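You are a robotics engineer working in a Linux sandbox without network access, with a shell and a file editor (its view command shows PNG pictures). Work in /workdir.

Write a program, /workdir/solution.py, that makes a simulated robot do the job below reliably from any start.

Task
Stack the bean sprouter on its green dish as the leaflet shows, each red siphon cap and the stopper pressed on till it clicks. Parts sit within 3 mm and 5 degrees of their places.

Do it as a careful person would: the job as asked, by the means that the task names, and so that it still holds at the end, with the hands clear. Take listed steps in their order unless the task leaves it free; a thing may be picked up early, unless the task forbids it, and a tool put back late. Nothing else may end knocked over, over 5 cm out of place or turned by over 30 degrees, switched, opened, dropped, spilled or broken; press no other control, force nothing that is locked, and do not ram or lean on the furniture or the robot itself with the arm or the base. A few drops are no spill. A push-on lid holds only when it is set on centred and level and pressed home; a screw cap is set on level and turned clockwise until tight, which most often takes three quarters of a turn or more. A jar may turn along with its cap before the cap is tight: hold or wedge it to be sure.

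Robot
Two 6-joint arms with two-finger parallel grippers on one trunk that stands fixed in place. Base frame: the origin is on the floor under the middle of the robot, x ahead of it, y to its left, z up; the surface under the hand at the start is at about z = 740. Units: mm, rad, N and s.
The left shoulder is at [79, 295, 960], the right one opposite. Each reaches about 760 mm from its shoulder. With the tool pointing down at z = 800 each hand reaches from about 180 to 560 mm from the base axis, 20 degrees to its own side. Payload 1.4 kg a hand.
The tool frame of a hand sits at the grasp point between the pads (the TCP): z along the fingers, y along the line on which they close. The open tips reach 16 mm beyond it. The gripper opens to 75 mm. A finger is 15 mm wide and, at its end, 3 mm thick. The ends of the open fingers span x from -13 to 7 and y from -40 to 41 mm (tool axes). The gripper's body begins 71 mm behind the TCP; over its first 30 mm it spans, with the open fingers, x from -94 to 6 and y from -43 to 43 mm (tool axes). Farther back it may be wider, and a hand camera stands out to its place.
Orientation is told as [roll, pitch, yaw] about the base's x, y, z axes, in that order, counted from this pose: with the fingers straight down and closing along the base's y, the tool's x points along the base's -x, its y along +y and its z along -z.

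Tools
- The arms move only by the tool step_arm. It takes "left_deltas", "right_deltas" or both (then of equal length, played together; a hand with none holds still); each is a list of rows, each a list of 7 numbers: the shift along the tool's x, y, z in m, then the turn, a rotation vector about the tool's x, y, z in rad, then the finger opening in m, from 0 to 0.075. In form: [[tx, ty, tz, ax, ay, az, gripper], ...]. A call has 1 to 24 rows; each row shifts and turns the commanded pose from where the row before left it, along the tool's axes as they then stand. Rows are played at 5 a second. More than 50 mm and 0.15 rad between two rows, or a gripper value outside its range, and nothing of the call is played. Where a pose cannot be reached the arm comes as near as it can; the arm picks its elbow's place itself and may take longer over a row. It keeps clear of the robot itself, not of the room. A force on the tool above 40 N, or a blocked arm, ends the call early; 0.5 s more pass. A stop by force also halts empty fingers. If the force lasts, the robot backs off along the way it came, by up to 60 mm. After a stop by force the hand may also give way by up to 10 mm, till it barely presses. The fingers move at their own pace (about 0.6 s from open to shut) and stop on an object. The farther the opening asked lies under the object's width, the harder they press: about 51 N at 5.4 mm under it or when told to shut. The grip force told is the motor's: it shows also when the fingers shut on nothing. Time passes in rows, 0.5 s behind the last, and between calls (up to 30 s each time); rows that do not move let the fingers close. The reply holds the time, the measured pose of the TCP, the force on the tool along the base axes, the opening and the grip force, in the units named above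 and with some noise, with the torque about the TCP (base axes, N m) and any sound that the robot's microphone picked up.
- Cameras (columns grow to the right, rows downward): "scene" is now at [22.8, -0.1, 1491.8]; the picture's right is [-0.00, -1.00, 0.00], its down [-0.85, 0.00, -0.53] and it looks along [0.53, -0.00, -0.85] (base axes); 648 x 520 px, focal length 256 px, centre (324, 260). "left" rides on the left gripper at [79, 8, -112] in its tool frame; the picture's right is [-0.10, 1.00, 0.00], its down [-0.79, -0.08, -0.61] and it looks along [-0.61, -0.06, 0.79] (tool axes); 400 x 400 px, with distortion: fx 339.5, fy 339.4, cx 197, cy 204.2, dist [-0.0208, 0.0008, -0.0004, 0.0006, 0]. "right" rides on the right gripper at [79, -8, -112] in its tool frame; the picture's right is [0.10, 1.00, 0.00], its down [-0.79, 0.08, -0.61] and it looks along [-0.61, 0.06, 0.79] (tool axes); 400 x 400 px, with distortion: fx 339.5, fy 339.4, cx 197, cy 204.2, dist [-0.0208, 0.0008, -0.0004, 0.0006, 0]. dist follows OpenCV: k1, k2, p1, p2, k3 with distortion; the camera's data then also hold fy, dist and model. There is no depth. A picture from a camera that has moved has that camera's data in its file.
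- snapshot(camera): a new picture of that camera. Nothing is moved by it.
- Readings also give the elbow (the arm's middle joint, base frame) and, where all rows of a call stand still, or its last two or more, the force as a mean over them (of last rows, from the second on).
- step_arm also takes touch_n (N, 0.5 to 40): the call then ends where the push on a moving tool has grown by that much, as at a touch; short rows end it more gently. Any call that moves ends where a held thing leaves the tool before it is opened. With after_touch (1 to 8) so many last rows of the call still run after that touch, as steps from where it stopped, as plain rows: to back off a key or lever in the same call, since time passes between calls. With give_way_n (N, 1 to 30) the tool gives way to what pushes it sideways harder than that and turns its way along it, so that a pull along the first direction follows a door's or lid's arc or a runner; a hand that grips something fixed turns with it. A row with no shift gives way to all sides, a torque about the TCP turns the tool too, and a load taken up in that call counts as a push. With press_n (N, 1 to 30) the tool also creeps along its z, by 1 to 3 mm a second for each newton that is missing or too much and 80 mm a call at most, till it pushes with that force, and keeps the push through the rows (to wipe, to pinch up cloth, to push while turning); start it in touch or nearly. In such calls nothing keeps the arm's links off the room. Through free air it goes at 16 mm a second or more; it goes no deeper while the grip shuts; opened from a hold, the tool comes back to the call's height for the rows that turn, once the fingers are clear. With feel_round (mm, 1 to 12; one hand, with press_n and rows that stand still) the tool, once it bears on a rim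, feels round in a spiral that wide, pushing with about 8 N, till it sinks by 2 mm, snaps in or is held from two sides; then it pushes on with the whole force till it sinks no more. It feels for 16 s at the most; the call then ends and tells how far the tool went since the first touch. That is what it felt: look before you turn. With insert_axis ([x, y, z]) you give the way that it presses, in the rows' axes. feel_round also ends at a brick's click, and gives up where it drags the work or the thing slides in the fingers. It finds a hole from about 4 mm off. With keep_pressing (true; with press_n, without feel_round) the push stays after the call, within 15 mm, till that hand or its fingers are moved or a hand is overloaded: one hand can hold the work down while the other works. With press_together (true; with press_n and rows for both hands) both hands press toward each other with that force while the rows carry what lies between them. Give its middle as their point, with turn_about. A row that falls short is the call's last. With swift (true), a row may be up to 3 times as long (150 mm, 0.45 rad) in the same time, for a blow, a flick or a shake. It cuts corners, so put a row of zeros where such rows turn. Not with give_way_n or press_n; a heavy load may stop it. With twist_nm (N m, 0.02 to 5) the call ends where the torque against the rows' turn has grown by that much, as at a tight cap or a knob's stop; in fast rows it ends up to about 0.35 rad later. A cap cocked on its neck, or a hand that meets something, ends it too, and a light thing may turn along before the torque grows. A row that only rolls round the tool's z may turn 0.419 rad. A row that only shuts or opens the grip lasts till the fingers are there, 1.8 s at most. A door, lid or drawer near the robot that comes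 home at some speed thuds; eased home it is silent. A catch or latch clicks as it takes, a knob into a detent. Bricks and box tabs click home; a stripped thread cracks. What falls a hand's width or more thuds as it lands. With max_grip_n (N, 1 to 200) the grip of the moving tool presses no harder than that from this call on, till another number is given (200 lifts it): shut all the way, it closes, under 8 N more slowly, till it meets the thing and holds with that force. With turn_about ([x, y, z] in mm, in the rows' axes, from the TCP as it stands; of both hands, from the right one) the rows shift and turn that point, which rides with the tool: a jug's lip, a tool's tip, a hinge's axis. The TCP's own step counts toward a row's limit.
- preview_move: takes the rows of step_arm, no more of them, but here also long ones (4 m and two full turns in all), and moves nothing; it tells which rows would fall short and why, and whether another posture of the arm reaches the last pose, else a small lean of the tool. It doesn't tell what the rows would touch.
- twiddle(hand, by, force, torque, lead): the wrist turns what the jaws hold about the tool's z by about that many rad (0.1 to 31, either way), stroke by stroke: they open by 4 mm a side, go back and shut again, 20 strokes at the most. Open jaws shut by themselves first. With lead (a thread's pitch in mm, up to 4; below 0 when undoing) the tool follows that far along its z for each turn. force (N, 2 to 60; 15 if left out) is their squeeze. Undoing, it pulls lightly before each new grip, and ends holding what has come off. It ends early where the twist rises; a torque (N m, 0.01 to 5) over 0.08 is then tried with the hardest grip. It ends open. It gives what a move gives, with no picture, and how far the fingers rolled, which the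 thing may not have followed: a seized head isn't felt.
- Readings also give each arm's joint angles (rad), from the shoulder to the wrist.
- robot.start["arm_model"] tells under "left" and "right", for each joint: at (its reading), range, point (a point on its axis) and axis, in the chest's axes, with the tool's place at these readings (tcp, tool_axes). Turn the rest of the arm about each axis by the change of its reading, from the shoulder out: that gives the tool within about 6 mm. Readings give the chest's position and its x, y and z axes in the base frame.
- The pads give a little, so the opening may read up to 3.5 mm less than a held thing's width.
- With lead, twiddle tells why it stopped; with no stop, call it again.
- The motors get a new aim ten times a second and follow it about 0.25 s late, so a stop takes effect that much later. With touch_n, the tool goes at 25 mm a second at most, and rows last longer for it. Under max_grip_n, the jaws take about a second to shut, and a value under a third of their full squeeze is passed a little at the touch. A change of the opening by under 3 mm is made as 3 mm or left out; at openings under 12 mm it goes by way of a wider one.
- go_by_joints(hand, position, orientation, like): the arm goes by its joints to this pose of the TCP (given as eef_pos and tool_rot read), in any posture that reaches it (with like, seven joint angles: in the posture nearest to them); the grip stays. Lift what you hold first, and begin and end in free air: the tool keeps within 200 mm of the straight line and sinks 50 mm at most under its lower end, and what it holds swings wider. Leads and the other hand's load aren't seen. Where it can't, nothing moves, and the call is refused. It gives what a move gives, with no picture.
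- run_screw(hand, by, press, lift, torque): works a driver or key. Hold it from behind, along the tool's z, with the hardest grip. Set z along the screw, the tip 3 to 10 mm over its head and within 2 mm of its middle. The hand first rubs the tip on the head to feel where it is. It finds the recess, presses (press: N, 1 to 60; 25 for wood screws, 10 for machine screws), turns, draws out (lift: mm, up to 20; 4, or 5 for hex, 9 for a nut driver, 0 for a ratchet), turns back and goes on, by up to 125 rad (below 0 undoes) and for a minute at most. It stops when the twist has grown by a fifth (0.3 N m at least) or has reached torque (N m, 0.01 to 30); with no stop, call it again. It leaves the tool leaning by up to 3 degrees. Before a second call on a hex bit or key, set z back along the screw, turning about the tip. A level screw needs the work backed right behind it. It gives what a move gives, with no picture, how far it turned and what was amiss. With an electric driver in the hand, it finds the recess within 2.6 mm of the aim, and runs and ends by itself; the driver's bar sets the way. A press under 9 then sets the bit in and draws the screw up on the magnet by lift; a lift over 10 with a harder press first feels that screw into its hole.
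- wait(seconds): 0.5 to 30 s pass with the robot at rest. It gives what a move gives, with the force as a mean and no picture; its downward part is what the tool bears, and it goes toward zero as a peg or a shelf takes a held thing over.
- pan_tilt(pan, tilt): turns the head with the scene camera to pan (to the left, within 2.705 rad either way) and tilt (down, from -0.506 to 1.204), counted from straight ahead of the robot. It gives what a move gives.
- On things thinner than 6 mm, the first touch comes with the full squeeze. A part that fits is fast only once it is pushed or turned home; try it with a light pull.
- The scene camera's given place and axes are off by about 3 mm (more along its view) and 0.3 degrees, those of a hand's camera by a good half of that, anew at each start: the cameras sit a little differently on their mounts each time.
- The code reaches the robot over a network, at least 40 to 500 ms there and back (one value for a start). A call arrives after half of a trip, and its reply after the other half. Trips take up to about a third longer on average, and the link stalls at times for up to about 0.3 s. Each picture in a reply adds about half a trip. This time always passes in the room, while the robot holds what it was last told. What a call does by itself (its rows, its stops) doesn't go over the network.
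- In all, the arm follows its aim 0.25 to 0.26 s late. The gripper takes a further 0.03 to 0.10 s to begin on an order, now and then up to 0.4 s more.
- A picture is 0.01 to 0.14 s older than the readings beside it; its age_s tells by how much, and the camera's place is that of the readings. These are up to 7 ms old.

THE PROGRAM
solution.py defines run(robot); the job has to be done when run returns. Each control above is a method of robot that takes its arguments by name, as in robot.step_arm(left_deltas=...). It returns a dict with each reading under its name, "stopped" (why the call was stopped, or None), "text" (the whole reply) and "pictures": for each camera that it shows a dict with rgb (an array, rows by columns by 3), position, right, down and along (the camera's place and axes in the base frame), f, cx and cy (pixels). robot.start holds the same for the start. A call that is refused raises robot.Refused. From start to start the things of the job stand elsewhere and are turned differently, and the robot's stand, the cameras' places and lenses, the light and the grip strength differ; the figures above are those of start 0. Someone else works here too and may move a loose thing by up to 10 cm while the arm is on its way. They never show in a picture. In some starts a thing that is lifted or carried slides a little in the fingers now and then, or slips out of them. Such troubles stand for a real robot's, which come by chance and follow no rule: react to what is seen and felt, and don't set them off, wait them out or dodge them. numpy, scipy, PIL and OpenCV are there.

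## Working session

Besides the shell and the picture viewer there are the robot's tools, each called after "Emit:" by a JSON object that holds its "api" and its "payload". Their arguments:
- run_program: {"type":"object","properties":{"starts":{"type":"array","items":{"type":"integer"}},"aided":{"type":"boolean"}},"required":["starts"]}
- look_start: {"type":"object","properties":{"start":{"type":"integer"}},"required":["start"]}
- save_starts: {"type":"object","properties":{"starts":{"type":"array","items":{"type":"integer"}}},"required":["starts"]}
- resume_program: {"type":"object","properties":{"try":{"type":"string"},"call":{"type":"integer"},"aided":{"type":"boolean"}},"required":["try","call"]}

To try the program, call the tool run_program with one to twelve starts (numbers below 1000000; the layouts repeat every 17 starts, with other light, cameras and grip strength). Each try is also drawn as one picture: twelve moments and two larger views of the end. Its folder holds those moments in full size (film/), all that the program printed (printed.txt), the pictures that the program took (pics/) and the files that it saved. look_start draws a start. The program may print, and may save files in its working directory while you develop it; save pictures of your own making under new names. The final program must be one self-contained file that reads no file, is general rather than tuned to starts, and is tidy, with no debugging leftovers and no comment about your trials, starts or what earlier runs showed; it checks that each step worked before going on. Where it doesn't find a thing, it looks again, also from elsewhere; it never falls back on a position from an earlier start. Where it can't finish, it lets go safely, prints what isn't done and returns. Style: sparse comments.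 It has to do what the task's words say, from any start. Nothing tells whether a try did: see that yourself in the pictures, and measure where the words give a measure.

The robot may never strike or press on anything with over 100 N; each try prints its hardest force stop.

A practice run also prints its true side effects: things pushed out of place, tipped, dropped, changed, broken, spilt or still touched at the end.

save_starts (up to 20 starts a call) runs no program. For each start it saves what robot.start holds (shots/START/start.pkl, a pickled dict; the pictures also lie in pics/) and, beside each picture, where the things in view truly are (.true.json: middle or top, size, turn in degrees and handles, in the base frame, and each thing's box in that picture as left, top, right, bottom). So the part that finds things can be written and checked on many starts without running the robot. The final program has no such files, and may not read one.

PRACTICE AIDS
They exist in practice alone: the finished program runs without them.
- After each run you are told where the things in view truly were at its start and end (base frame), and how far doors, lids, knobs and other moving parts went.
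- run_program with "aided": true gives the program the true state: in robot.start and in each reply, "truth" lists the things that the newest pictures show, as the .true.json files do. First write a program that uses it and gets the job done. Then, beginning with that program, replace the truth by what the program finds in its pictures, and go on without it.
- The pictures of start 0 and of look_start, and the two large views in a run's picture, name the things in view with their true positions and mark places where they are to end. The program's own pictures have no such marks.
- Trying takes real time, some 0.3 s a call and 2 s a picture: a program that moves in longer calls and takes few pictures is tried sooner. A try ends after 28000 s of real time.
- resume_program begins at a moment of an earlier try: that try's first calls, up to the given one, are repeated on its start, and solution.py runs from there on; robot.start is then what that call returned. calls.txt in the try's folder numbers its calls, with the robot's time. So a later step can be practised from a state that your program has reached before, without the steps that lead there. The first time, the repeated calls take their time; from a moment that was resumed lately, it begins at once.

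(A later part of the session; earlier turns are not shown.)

View /workdir/m0.png

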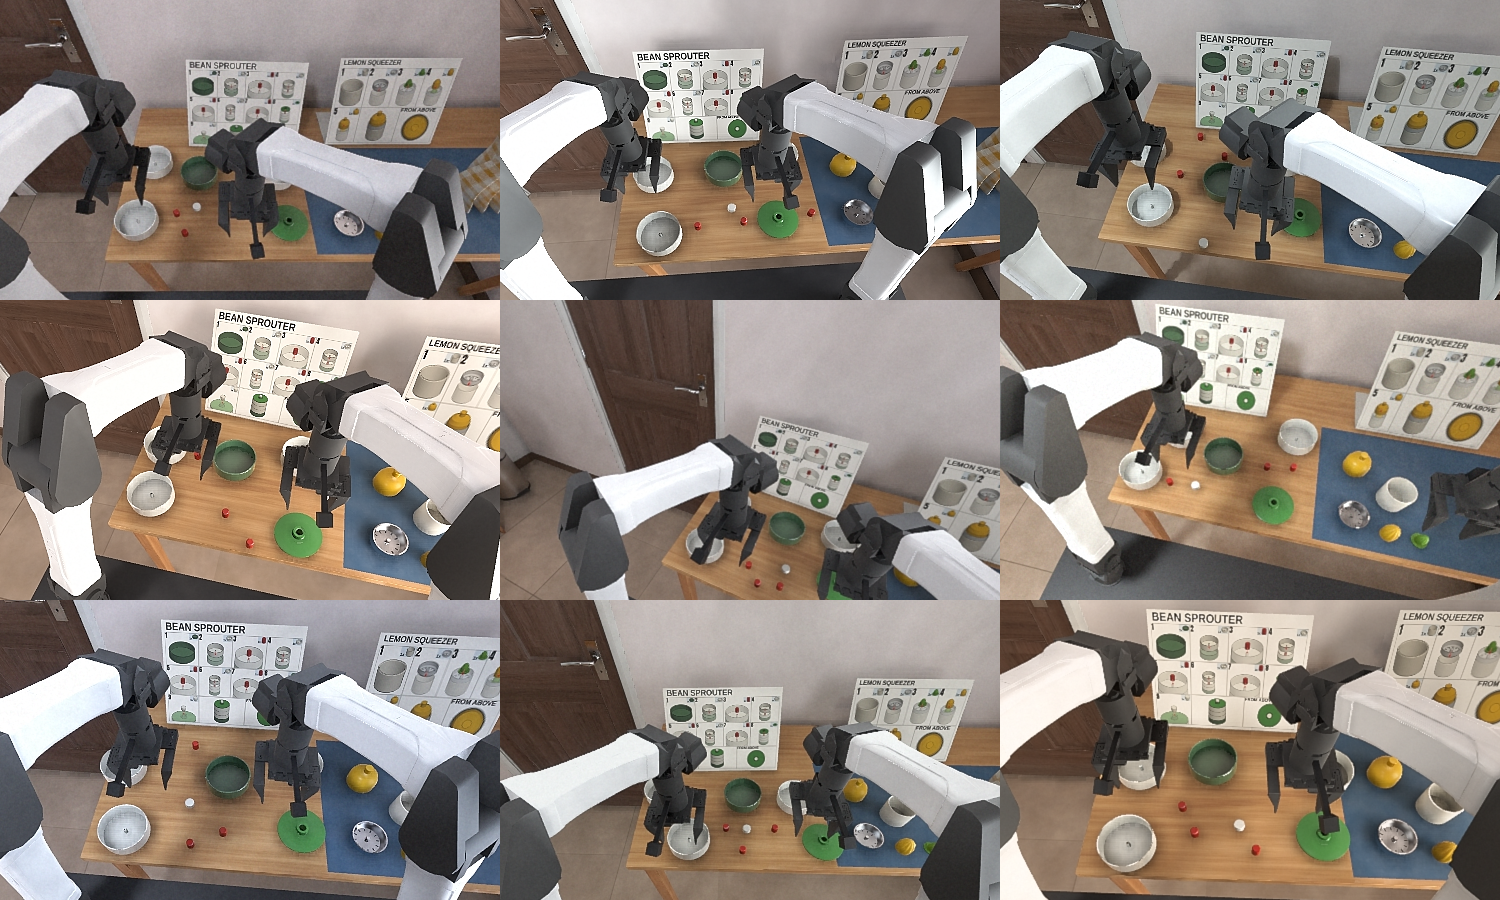

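View /workdir/m1.png

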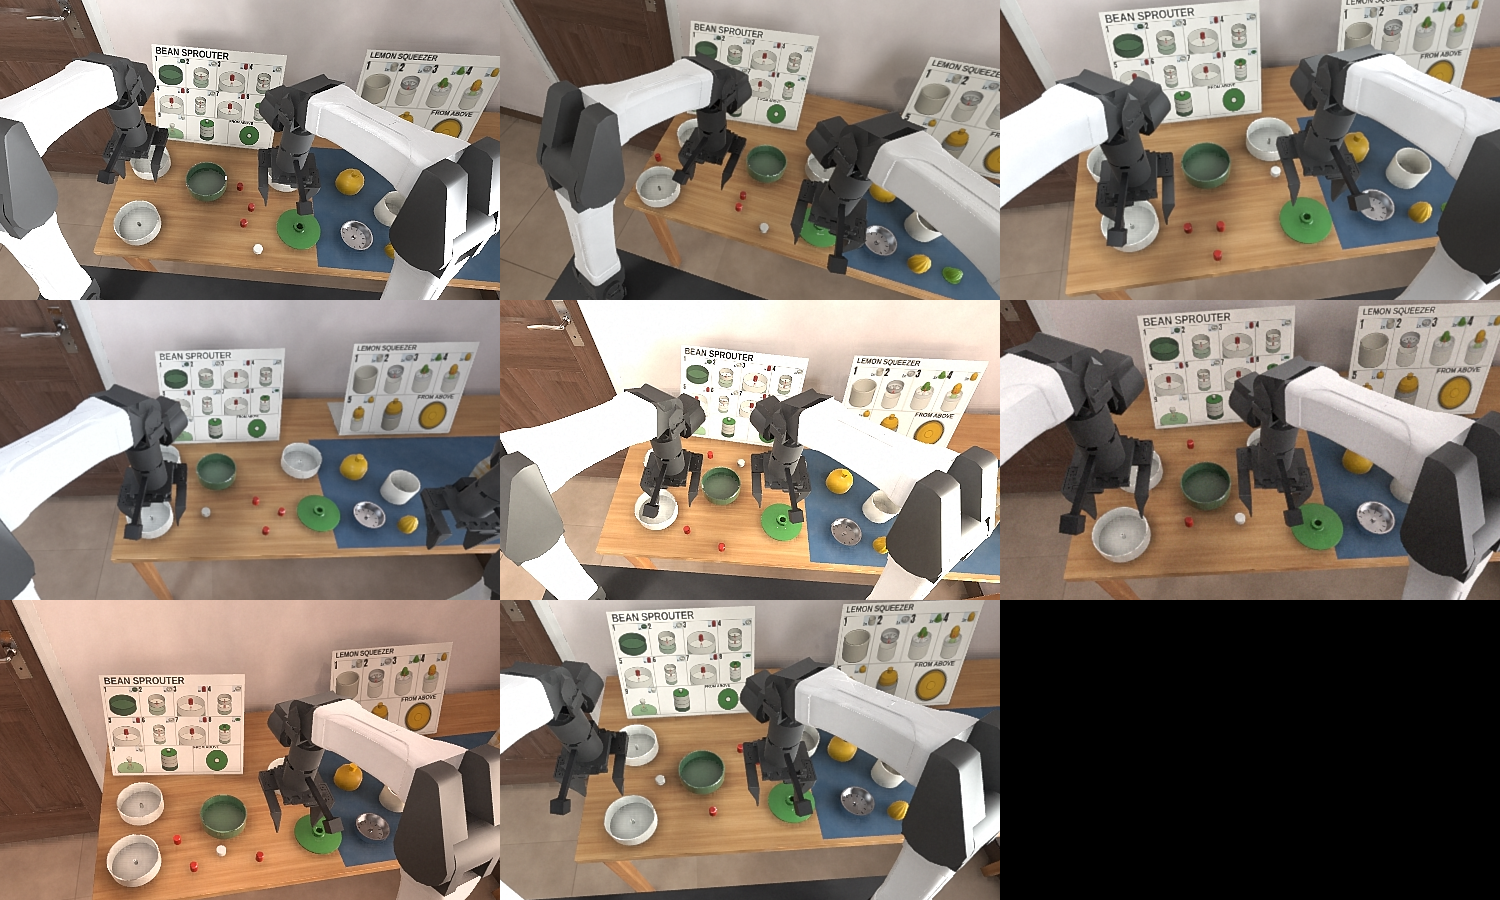

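```bash
mkdir -p /workdir/dev && cd /workdir/dev && cat > kin.py <<'E'
import numpy as np
from scipy.spatial.transform import Rotation as Rot
DOWN = np.diag([-1.0, 1.0, -1.0])
def rotv(v): return Rot.from_rotvec(v).as_matrix()
def logr(R): return Rot.from_matrix(R).as_rotvec()
def tool_axes(rpy): return Rot.from_euler('xyz', rpy).as_matrix() @ DOWN
def tool_rpy(R): return Rot.from_matrix(R @ DOWN).as_euler('xyz')
class Chain:
    def __init__(s, start, side):
        m = start['arm_model'][side]
        k = [0,1,3,4,5,6]
        o = np.array(start['chest position'])
        s.at = np.array(m['at'])[k]; s.range = np.array(m['range'])[k]
        s.point = np.array(m['point'])[k] + o; s.axis = np.array(m['axis'])[k]
        s.axis /= np.linalg.norm(s.axis,axis=1)[:,None]
        s.tcp = np.array(m['tcp']) + o; s.axes = np.array(m['tool_axes']).T
    def fk(s, q):
        R = np.eye(3); t = np.zeros(3); P=[];A=[]
        Rs = Rot.from_rotvec(s.axis*(q-s.at)[:,None]).as_matrix()
        for i in range(6):
            P.append(R@s.point[i]+t); A.append(R@s.axis[i])
            t = t + R@(s.point[i]-Rs[i]@s.point[i]); R = R@Rs[i]
        return R@s.tcp+t, R@s.axes, np.array(P), np.array(A)
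    def ik(s, p, R, q=None):
        q = s.at.copy() if q is None else np.array(q)
        for it in range(60):
            p0,R0,P,A = s.fk(q)
            e = np.r_[p-p0, 200*logr(R@R0.T)]
            if np.linalg.norm(e)<0.05: break
            J = np.vstack([np.cross(A,p0-P).T, 200*A.T])
            d = np.linalg.solve(J.T@J+30*np.eye(6), J.T@e)
            q = np.clip(q+d*min(1,0.4/np.abs(d).max()), s.range[:,0], s.range[:,1])
        return q, np.linalg.norm(e)
E
cat > t2.py <<'E'
from kin import *
import pickle
np.set_printoptions(suppress=True, precision=2, linewidth=200)
s=pickle.load(open('../shots/0/start.pkl','rb'))
c=Chain(s,'left')
for i in (5,12,15):
  s2=pickle.load(open(f'../shots/{i}/start.pkl','rb'))
  for side in ('left','right'):
    c2=Chain(s,side); q=np.array(s2[side+'_joint angles'])[[0,1,3,4,5,6]]
    p,R,_,_=c2.fk(q); print(p,tool_rpy(R),s2[side+'_eef_pos'],s2[side+'_tool_rot'], s2['head pan, tilt'])
for z in (755,800,850,930,980):
    for pitch in (0,10,20,30,40,50,60):
        ok=[r for r in range(100,800,10) if c.ik(np.array([60+r,300,z]),tool_axes([0,-np.radians(pitch),0]))[1]<0.5]
        print(z,pitch,ok[0] if ok else None,ok[-1] if ok else None, end=' | ')
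    print()
E
python3 t2.py
```

```text
[331.15 213.91 959.16] [-0. -0. -0.] [331.8, 214.0, 959.3] [-0.003, -0.002, 0.0] [0.227, 1.124]
[ 294.01 -412.76  956.89] [-0.01 -0.   -0.  ] [293.8, -412.6, 957.1] [-0.012, 0.0, -0.003] [0.227, 1.124]
[310.1  122.52 989.24] [-0.01 -0.   -0.  ] [310.0, 122.4, 988.9] [-0.007, 0.0, -0.002] [-0.024, 0.986]
[ 252.9  -475.16  960.05] [-0.02 -0.   -0.  ] [252.7, -475.2, 960.3] [-0.016, -0.002, -0.002] [-0.024, 0.986]
[283.5  428.42 959.36] [0.01 0.   0.  ] [283.6, 428.5, 959.9] [0.014, 0.0, 0.004] [-0.155, 0.909]
[ 361.15 -215.91  960.35] [0. 0. 0.] [361.5, -215.9, 960.1] [0.005, 0.002, 0.0] [-0.155, 0.909]
755 0 100 490 | 755 10 100 530 | 755 20 140 570 | 755 30 190 610 | 755 40 230 650 | 755 50 260 690 | 755 60 320 720 | 
800 0 100 480 | 800 10 100 520 | 800 20 100 570 | 800 30 150 610 | 800 40 210 650 | 800 50 260 690 | 800 60 300 720 | 
850 0 100 470 | 850 10 100 510 | 850 20 100 560 | 850 30 100 600 | 850 40 120 640 | 850 50 210 680 | 850 60 280 720 | 
930 0 100 430 | 930 10 100 480 | 930 20 100 530 | 930 30 100 570 | 930 40 100 620 | 930 50 120 660 | 930 60 170 700 | 
980 0 100 380 | 980 10 100 450 | 980 20 100 500 | 980 30 100 550 | 980 40 100 600 | 980 50 100 640 | 980 60 130 690 | 
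```

Emit:
{"api": "look_start", "payload": {"start": 15}}

```text
clock: 0.0
left_eef_pos: [283.6, 428.5, 959.9]
left_tool_rot: [0.014, 0.0, 0.004]
left_contact_force: [0.3, -0.5, 0.4]
left_ft_torque: [0.0, -0.01, 0.02]
left_finger_gap: 75.1
left_grasp_force: 0.2
left_joint angles: [-0.44, 0.093, 0.0, 1.81, 1.234, 1.585, -0.436]
left_elbow: [100.0, 319.0, 1223.0]
right_eef_pos: [361.5, -215.9, 960.1]
right_tool_rot: [0.005, 0.002, 0.0]
right_contact_force: [-0.4, -0.2, -0.2]
right_ft_torque: [0.01, 0.02, 0.0]
right_finger_gap: 75.1
right_grasp_force: 0.0
right_joint angles: [0.237, 0.321, 0.0, 1.529, 1.292, 1.566, 0.236]
right_elbow: [160.9, -275.9, 1210.1]
chest position: [-0.1, 0.1, 959.8]
chest axes: [[1.0, 0.0, 0.0], [0.0, 1.0, 0.0], [0.0, 0.0, 1.0]]
head pan, tilt: [-0.155, 0.909]
pictures: runs/002_start15/pics/000_scene.png, runs/002_start15/pics/000_right.png, runs/002_start15/pics/000_left.png
```

View /workdir/runs/002_start15/pics/000_scene.png

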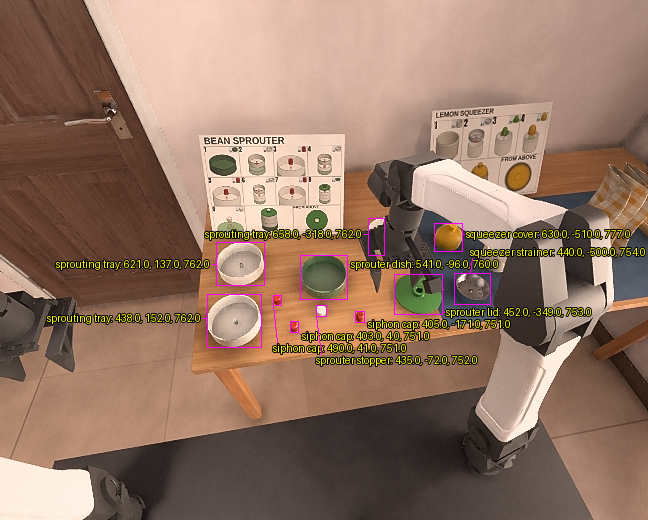

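```bash
cd /workdir/dev && cat > base0.py <<'E'
import pickle, cv2
np.set_printoptions(suppress=True, precision=3, linewidth=200)
class Arm:
    def __init__(s, robot, side):
        s.robot=robot; s.side=side; s.read(robot.start); s.cp=s.p.copy(); s.cR=s.R.copy(); s.grip=75
    def read(s, r):
        s.r=r; s.p=np.array(r[s.side+'_eef_pos']); s.R=tool_axes(r[s.side+'_tool_rot']); s.F=np.array(r[s.side+'_contact_force']); s.gap=r[s.side+'_finger_gap']
    def move(s, p, R, grip=None, step=40, rest=1, frommeas=False, **kw):
        if grip is not None: s.grip=grip
        if frommeas: s.cp=s.p.copy(); s.cR=s.R.copy()
        p=np.array(p,float); w=logr(s.cR.T@R); n=int(max(1,np.ceil(np.linalg.norm(p-s.cp)/step),np.ceil(np.linalg.norm(w)/0.14)))
        rows=[];Rk=s.cR
        for i in range(n):
            rows.append([*(Rk.T@(p-s.cp)/n/1000),*(w/n),s.grip/1000]); Rk=Rk@rotv(w/n)
        rows+=[[0]*6+[s.grip/1000]]*rest
        for i in range(0,len(rows),24):
            r=s.robot.step_arm(**{s.side+'_deltas':[[float(x) for x in a] for a in rows[i:i+24]]},**kw)
        s.cp=p; s.cR=R; s.read(r)
        print(s.side,'cmd',p,tool_rpy(R),'err',s.p-p,np.degrees(logr(s.R@R.T)),'F',s.F,'gap',s.gap,r['stopped'],list(r['pictures']),r['clock'])
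        return r
N=[0]
def snap(robot,cam):
    r=robot.snapshot(camera=cam); pickle.dump(r,open(f'snap{N[0]:03d}.pkl','wb')); N[0]+=1; return r
def ori(yaw,pitch): return tool_axes([0,-np.radians(pitch),np.radians(yaw)])
E
cat > e1.py <<'E'
def run(robot):
    print([a for a in dir(robot)])
    L=Arm(robot,'left'); Rr=Arm(robot,'right')
    r=Rr.move([250,-420,1000],ori(-30,0)); print(r['text']); print(r.keys())
    r=snap(robot,'scene'); print(r['text']); print(r.keys()); print(r.get('truth'))
    L.move([480,0,930],ori(-10,45)); snap(robot,'left')
    for y in (60,-60,-160):
        for z in (960,870):
            L.move([660,y,z],ori(-15,48)); snap(robot,'left')
    L.move([440,152,900],ori(0,0)); snap(robot,'left')
    L.move([440,152,830],ori(0,0)); snap(robot,'left')
    L.move([440,152,830],ori(0,0)); 
    L.move([440,152,830],ori(0,0)); 
    L.move([470,152,830],ori(0,-20)); snap(robot,'left')
    L.move([520,-70,850],ori(-40,30)); snap(robot,'left')
    L.move([430,-50,800],ori(-40,20)); snap(robot,'left')
    L.move([400,0,800],ori(-40,40)); snap(robot,'left')
    L.move([400,200,950],ori(-20,20))
    Rr.move([452,-349,820],ori(0,0)); snap(robot,'right')
    Rr.move([452,-349,820],ori(0,30)); snap(robot,'right')
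E
cat kin.py base0.py e1.py > ../solution.py
```

```text
(no output)
```

Emit:
{"api": "run_program", "payload": {"starts": [15], "aided": true}}

```text
start 15: the program ran to its end; ended at 51 s after 35 calls; force stops 1, the hardest at 42 N; side effects: none; picture: runs/003_start15/film.png
truly, at the start (base frame, mm): sprouter dish middle [541.0, -96.0, 760.0], turned -176.0 degrees; sprouting tray middle [438.0, 152.0, 762.0], turned 179.0 degrees; sprouting tray middle [621.0, 137.0, 762.0], turned 96.0 degrees; sprouting tray middle [658.0, -318.0, 762.0], turned -60.0 degrees; sprouter lid middle [452.0, -349.0, 753.0], turned 102.0 degrees; siphon cap middle [405.0, -171.0, 751.0], turned 78.0 degrees; siphon cap middle [403.0, 4.0, 751.0], turned -105.0 degrees; siphon cap middle [490.0, 41.0, 751.0], turned -60.0 degrees; sprouter stopper middle [435.0, -72.0, 752.0], turned -93.0 degrees; squeezer strainer middle [440.0, -500.0, 754.0], turned -90.0 degrees; squeezer cover middle [630.0, -510.0, 777.0], turned -90.0 degrees
truly, at the end (base frame, mm): sprouter dish middle [541.0, -96.0, 760.0], turned -176.0 degrees; sprouting tray middle [379.0, 173.0, 762.0], turned -161.0 degrees; sprouting tray middle [639.0, 241.0, 762.0], turned 27.0 degrees; sprouting tray middle [658.0, -318.0, 762.0], turned -60.0 degrees; sprouter lid middle [518.0, -275.0, 753.0], turned 102.0 degrees; siphon cap middle [405.0, -171.0, 751.0], turned 78.0 degrees; siphon cap middle [403.0, 4.0, 751.0], turned -105.0 degrees; siphon cap middle [490.0, 41.0, 751.0], turned -60.0 degrees; sprouter stopper middle [435.0, -72.0, 752.0], turned -93.0 degrees; squeezer strainer middle [440.0, -500.0, 754.0], turned -90.0 degrees; squeezer cover middle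 [630.0, -510.0, 777.0], turned -90.0 degrees; lemon cone middle [410.0, -610.0, 765.0], turned -90.0 degrees; squeezer jug middle [530.0, -620.0, 774.0], turned -90.0 degrees
[ 0.295  0.261 -0.357] F [-2.3  3.4 -1.6] gap 75.1 None [] 6.5
left cmd [660.  60. 960.] [ 0.    -0.838 -0.262] err [1.3 1.3 5.1] [-0.377 -0.685  0.29 ] F [-3.   1.6  0.9] gap 75.1 None [] 9.4
left cmd [660.  60. 870.] [ 0.    -0.838 -0.262] err [ 1.4 -0.4 -0.2] [-0.107 -0.105  0.19 ] F [ 2.7 -1.8 -0.1] gap 75.1 None [] 11.8
left cmd [660. -60. 960.] [ 0.    -0.838 -0.262] err [  0.4  69.8 -41.2] [-0.855 -1.447 -0.414] F [-1.3  1.6  1.6] gap 75.1 None [] 13.8
left cmd [660. -60. 870.] [ 0.    -0.838 -0.262] err [ -0.6  68.7 -45.1] [-0.484 -0.774 -0.426] F [ 1.3 -0.5  0.6] gap 75.1 None [] 16.4
left cmd [ 660. -160.  960.] [ 0.    -0.838 -0.262] err [  -1.2  140.3 -110.6] [-0.585 -0.866 -0.283] F [-4.2  3.2  2.6] gap 75.1 None [] 18.5
left cmd [ 660. -160.  870.] [ 0.    -0.838 -0.262] err [  -2.8  140.5 -112.7] [-0.196 -0.139 -0.354] F [-4.2  3.2  1.1] gap 75.1 None [] 21.0
left cmd [440. 152. 900.] [0. 0. 0.] err [  -1.9  139.8 -119.9] [-0.    -0.229 -0.115] F [-3.7  0.5 -0.1] gap 75.1 None [] 25.0
left cmd [440. 152. 830.] [0. 0. 0.] err [  2.2 140.1 -77.6] [-1.089 -0.802 -0.008] F [-6.7  2.4 19.4] gap 74.9 None [] 27.3
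left cmd [440. 152. 830.] [0. 0. 0.] err [  2.1 140.2 -77.6] [-1.089 -0.688 -0.007] F [-7.1  3.4 19. ] gap 74.9 None [] 29.5
left cmd [440. 152. 830.] [0. 0. 0.] err [  2.1 140.2 -77.6] [-1.089 -0.688 -0.007] F [-6.9  1.9 18.2] gap 74.9 None [] 30.9
left cmd [470. 152. 830.] [0.    0.349 0.   ] err [  9.5 136.5 -72.5] [-2.41  -2.561 -0.165] F [-3.3  0.7 15.2] gap 74.9 None [] 32.6
left cmd [520. -70. 850.] [-0.    -0.524 -0.698] err [ -9.3 228.9 -88.3] [15.517  3.346  4.164] F [-1.8 15.3 25.8] gap 73.8 None [] 36.2
left cmd [430. -50. 800.] [ 0.    -0.349 -0.698] err [ 71.4 203.5 -40.4] [ 12.726 -13.949   5.086] F [-2.7 17.1 33.5] gap 73.1 None [] 38.6
left cmd [400.   0. 800.] [ 0.    -0.698 -0.698] err [ 99.7 162.  -35.1] [ 14.075 -12.683   9.048] F [-1.5  1.   3.4] gap 75.1 stopped in row 4 (left hand): the force on the tool passed its limit at 42 N (the readings are from after the stop); the commanded pose is now the measured one [] 41.1
left cmd [400. 200. 950.] [-0.    -0.349 -0.349] err [ 32.7 116.7 -14.1] [ 12.245 -10.498   9.489] F [ 0.2  0.2 -0.5] gap 75.1 None [] 44.3
right cmd [ 452. -349.  820.] [0. 0. 0.] err [-1.3 -2.2 -1.6] [-0.172 -0.     0.115] F [-5.2  0.8  0.7] gap 75.1 None [] 46.9
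right cmd [ 452. -349.  820.] [ 0.    -0.524  0.   ] err [-1.9  0.7 -5.1] [-0.498  0.319  0.231] F [ 4.3 -0.1 -0.7] gap 75.1 None [] 49.7
```

```bash
cd /workdir/runs/003_start15; ls . pics; head -c 5000 printed.txt; cat calls.txt | cut -c1-200 | head -20
```

```text
.:
calls.txt
film
film.png
pics
printed.txt
snap000.pkl
snap001.pkl
snap002.pkl
snap003.pkl
snap004.pkl
snap005.pkl
snap006.pkl
snap007.pkl
snap008.pkl
snap009.pkl
snap010.pkl
snap011.pkl
snap012.pkl
snap013.pkl
snap014.pkl
snap015.pkl
solution.py

pics:
000_left.json
000_left.png
000_right.json
000_right.png
000_scene.json
000_scene.png
002_scene.json
002_scene.png
004_left.json
004_left.png
007_left.json
007_left.png
009_left.json
009_left.png
011_left.json
011_left.png
014_left.json
014_left.png
016_left.json
016_left.png
019_left.json
019_left.png
021_left.json
021_left.png
024_left.json
024_left.png
029_left.json
029_left.png
031_left.json
031_left.png
034_left.json
034_left.png
036_left.json
036_left.png
040_right.json
040_right.png
043_right.json
043_right.png
['Refused', '__class__', '__delattr__', '__dict__', '__dir__', '__doc__', '__eq__', '__firstlineno__', '__format__', '__ge__', '__getattr__', '__getattribute__', '__getstate__', '__gt__', '__hash__', '__init__', '__init_subclass__', '__le__', '__lt__', '__module__', '__ne__', '__new__', '__reduce__', '__reduce_ex__', '__repr__', '__setattr__', '__sizeof__', '__static_attributes__', '__str__', '__subclasshook__', '__weakref__', '_answer', '_n', 'start']
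right cmd [ 250. -420. 1000.] [ 0.     0.    -0.524] err [-2.5  0.6 -3.5] [-0.283  0.427  0.207] F [-2.   0.2 -2. ] gap 75.1 None [] 2.2
clock: 2.2
left_eef_pos: [283.7, 428.5, 959.9]
left_tool_rot: [0.016, 0.0, 0.004]
left_contact_force: [0.8, 0.6, 0.2]
left_ft_torque: [0.03, 0.03, 0.03]
left_finger_gap: 75.1
left_grasp_force: 0.0
left_joint angles: [-0.44, 0.093, 0.0, 1.81, 1.234, 1.585, -0.436]
left_elbow: [100.0, 319.0, 1223.0]
right_eef_pos: [247.5, -419.4, 996.5]
right_tool_rot: [-0.008, 0.004, -0.52]
right_contact_force: [-2.0, 0.2, -2.0]
right_ft_torque: [-0.02, -0.02, -0.02]
right_finger_gap: 75.1
right_grasp_force: 0.1
right_joint angles: [-0.555, -0.019, 0.0, 1.78, 1.384, 1.578, -0.035]
right_elbow: [73.2, -308.1, 1224.0]
right joints allow a turn about the tool's z of: [2.269, -2.094]
chest position: [-0.1, 0.1, 959.8]
chest axes: [[1.0, 0.0, 0.0], [0.0, 1.0, 0.0], [0.0, 0.0, 1.0]]
head pan, tilt: [-0.155, 0.909]
dict_keys(['stopped', 'text', 'clock', 'left_eef_pos', 'left_tool_rot', 'left_contact_force', 'left_ft_torque', 'left_finger_gap', 'left_grasp_force', 'left_joint angles', 'left_elbow', 'right_eef_pos', 'right_tool_rot', 'right_contact_force', 'right_ft_torque', 'right_finger_gap', 'right_grasp_force', 'right_joint angles', 'right_elbow', "right joints allow a turn about the tool's z of", 'chest position', 'chest axes', 'head pan, tilt', 'truth', 'pictures'])
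taken
dict_keys(['stopped', 'text', 'taken', 'truth', 'pictures'])
[{'name': 'sprouter dish', 'centre': [541.0, -96.0, 760.0], 'size': [132.0, 132.0, 40.0], 'yaw': -176.0, 'tilt': 0, 'foot_top_z': [740.0, 780.0]}, {'name': 'sprouting tray', 'centre': [438.0, 152.0, 762.0], 'size': [132.0, 132.0, 44.0], 'yaw': 179.0, 'tilt': 0, 'foot_top_z': [740.0, 784.0]}, {'name': 'sprouting tray', 'centre': [621.0, 137.0, 762.0], 'size': [132.0, 132.0, 44.0], 'yaw': 96.0, 'tilt': 0, 'foot_top_z': [740.0, 784.0]}, {'name': 'sprouting tray', 'centre': [658.0, -318.0, 762.0], 'size': [132.0, 132.0, 44.0], 'yaw': -60.0, 'tilt': 0, 'foot_top_z': [740.0, 784.0]}, {'name': 'sprouter lid', 'centre': [452.0, -349.0, 753.0], 'size': [132.0, 132.0, 26.0], 'yaw': 102.0, 'tilt': 0, 'foot_top_z': [740.0, 766.0]}, {'name': 'siphon cap', 'centre': [405.0, -171.0, 751.0], 'size': [22.0, 21.0, 23.0], 'yaw': 78.0, 'tilt': 0, 'foot_top_z': [740.0, 763.0]}, {'name': 'siphon cap', 'centre': [403.0, 4.0, 751.0], 'size': [22.0, 21.0, 23.0], 'yaw': -105.0, 'tilt': 0, 'foot_top_z': [740.0, 763.0]}, {'name': 'siphon cap', 'centre': [490.0, 41.0, 751.0], 'size': [22.0, 21.0, 23.0], 'yaw': -60.0, 'tilt': 0, 'foot_top_z': [740.0, 763.0]}, {'name': 'sprouter stopper', 'centre': [435.0, -72.0, 752.0], 'size': [26.0, 26.0, 24.0], 'yaw': -93.0, 'tilt': 0, 'foot_top_z': [740.0, 764.0]}, {'name': 'squeezer strainer', 'centre': [440.0, -500.0, 754.0], 'size': [91.0, 91.0, 28.0], 'yaw': -90.0, 'tilt': 0, 'foot_top_z': [740.0, 768.0]}, {'name': 'lemon cone', 'centre': [410.0, -610.0, 765.0], 'size': [47.0, 47.0, 50.0], 'yaw': -90.0, 'tilt': 0, 'foot_top_z': [740.0, 790.0]}, {'name': 'lime cone', 'centre': [410.0, -700.0, 757.0], 'size': [46.0, 46.0, 35.0], 'yaw': -90.0, 'tilt': 0, 'foot_top_z': [740.0, 775.0]}, {'name': 'squeezer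 jug', 'centre': [530.0, -620.0, 774.0], 'size': [91.0, 91.0, 68.0], 'yaw': -90.0, 'tilt': 0, 'foot_top_z': [740.0, 808.0]}]
left cmd [480.   0. 930.] [-0.    -0.785 -0.175] err [-1.   0.1  1.2] [ 0.295  0.261 -0.357] F [-2.3  3.4 -1.6] gap 75.1 None [] 6.5
left cmd [660.  60. 960.] [ 0.    -0.838 -0.262] err [1.3 1.3 5.1] [-0.377 -0.685  0.29 ] F [-3.   1.6  0.9] gap 75.1 None [] 9.4
left cmd [660.  60. 870.] [ 0.    -0.838 -0.262] err [ 1.4 -0.4 -0.2] [-0.107 -0.105  0.19 ] F [ 2.7 -1.8 -0.1] gap 75.1 None [] 11.8
left cmd [660. -60. 960.] [ 0.    -0.838 -0.262] err [  0.4  69.8 -41.2] [-0.855 -1.447 -0.414] F [-1.3  1.6  1.6] gap 75.1 None [] 13.8
left cmd [660. -60. 870.] [ 0.    -0.838 -0.262] err [ -0.6  68.7 -45.1] [-0.484 -0.774 -0.426] F [ 1.3 -0.5  0.6] gap 75.1 None [] 16.4
left cmd [ 660. -160.  960.] [ 0.    -0.838 -0.262] err [  -1.2  140.3 -110.6] [-0.585 -0.866 -0.283] F [-4.2  3.2  2.6] gap 75.1 None [] 18.5
left cmd [ 660. -160.  870.] [ 0.    -0.838 -0.262] err [  -2.8  140.5 -112.7] [-0.196 -0.139 -0.354] F [-4.2  3.2  1.1] gap 75.1 None [] 21.0
left cmd [440. 152. 900.] [0. 0. 0.] err [  -1.9  139.8 -119.9] [-0.    -0.229 -0.115] F [-3.7  0.5 -0.1] gap 75.1 None [] 25.0
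left cmd [440. 152. 830.] [0. 0. 0.] err [  2.2 140.1 -77.6] [-1.089 -0.802 -0.008] F [-6.7  2.4 19.4] gap 74.9 None [] 271 2.2 s step_arm
2 2.7 s snapshot
3 6.5 s step_arm
4 6.9 s snapshot
5 9.4 s step_arm
6 9.8 s snapshot
7 11.8 s step_arm
8 12.2 s snapshot
9 13.8 s step_arm
10 14.4 s snapshot
11 16.4 s step_arm
12 16.9 s snapshot
13 18.5 s step_arm
14 19.0 s snapshot
15 21.0 s step_arm
16 21.6 s snapshot
17 25.0 s step_arm
18 25.4 s snapshot
19 27.3 s step_arm
20 27.8 s snapshot
```

```bash
cd /workdir; cat > dev/mont.py <<'E'
import sys, cv2, numpy as np
out, cols, sc = sys.argv[1], int(sys.argv[2]), float(sys.argv[3])
ims=[]
for f in sys.argv[4:]:
    im=cv2.imread(f); im=cv2.resize(im,None,fx=sc,fy=sc,interpolation=cv2.INTER_CUBIC if sc>1 else cv2.INTER_AREA)
    cv2.putText(im,f.split('/')[-1][:-4],(4,14),0,0.5,(0,255,255),1); ims.append(im)
h=max(i.shape[0] for i in ims); w=max(i.shape[1] for i in ims)
ims=[cv2.copyMakeBorder(i,0,h-i.shape[0],0,w-i.shape[1],0) for i in ims]
while len(ims)%cols: ims.append(ims[0]*0)
cv2.imwrite(out,np.vstack([np.hstack(ims[i:i+cols]) for i in range(0,len(ims),cols)]))
E
cd runs/003_start15/pics; python3 /workdir/dev/mont.py /workdir/m0.png 2 2 004_left.png 007_left.png 009_left.png 011_left.png;  python3 /workdir/dev/mont.py /workdir/m1.png 2 2 014_left.png 016_left.png 040_right.png 043_right.png
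```

```text
(no output)
```

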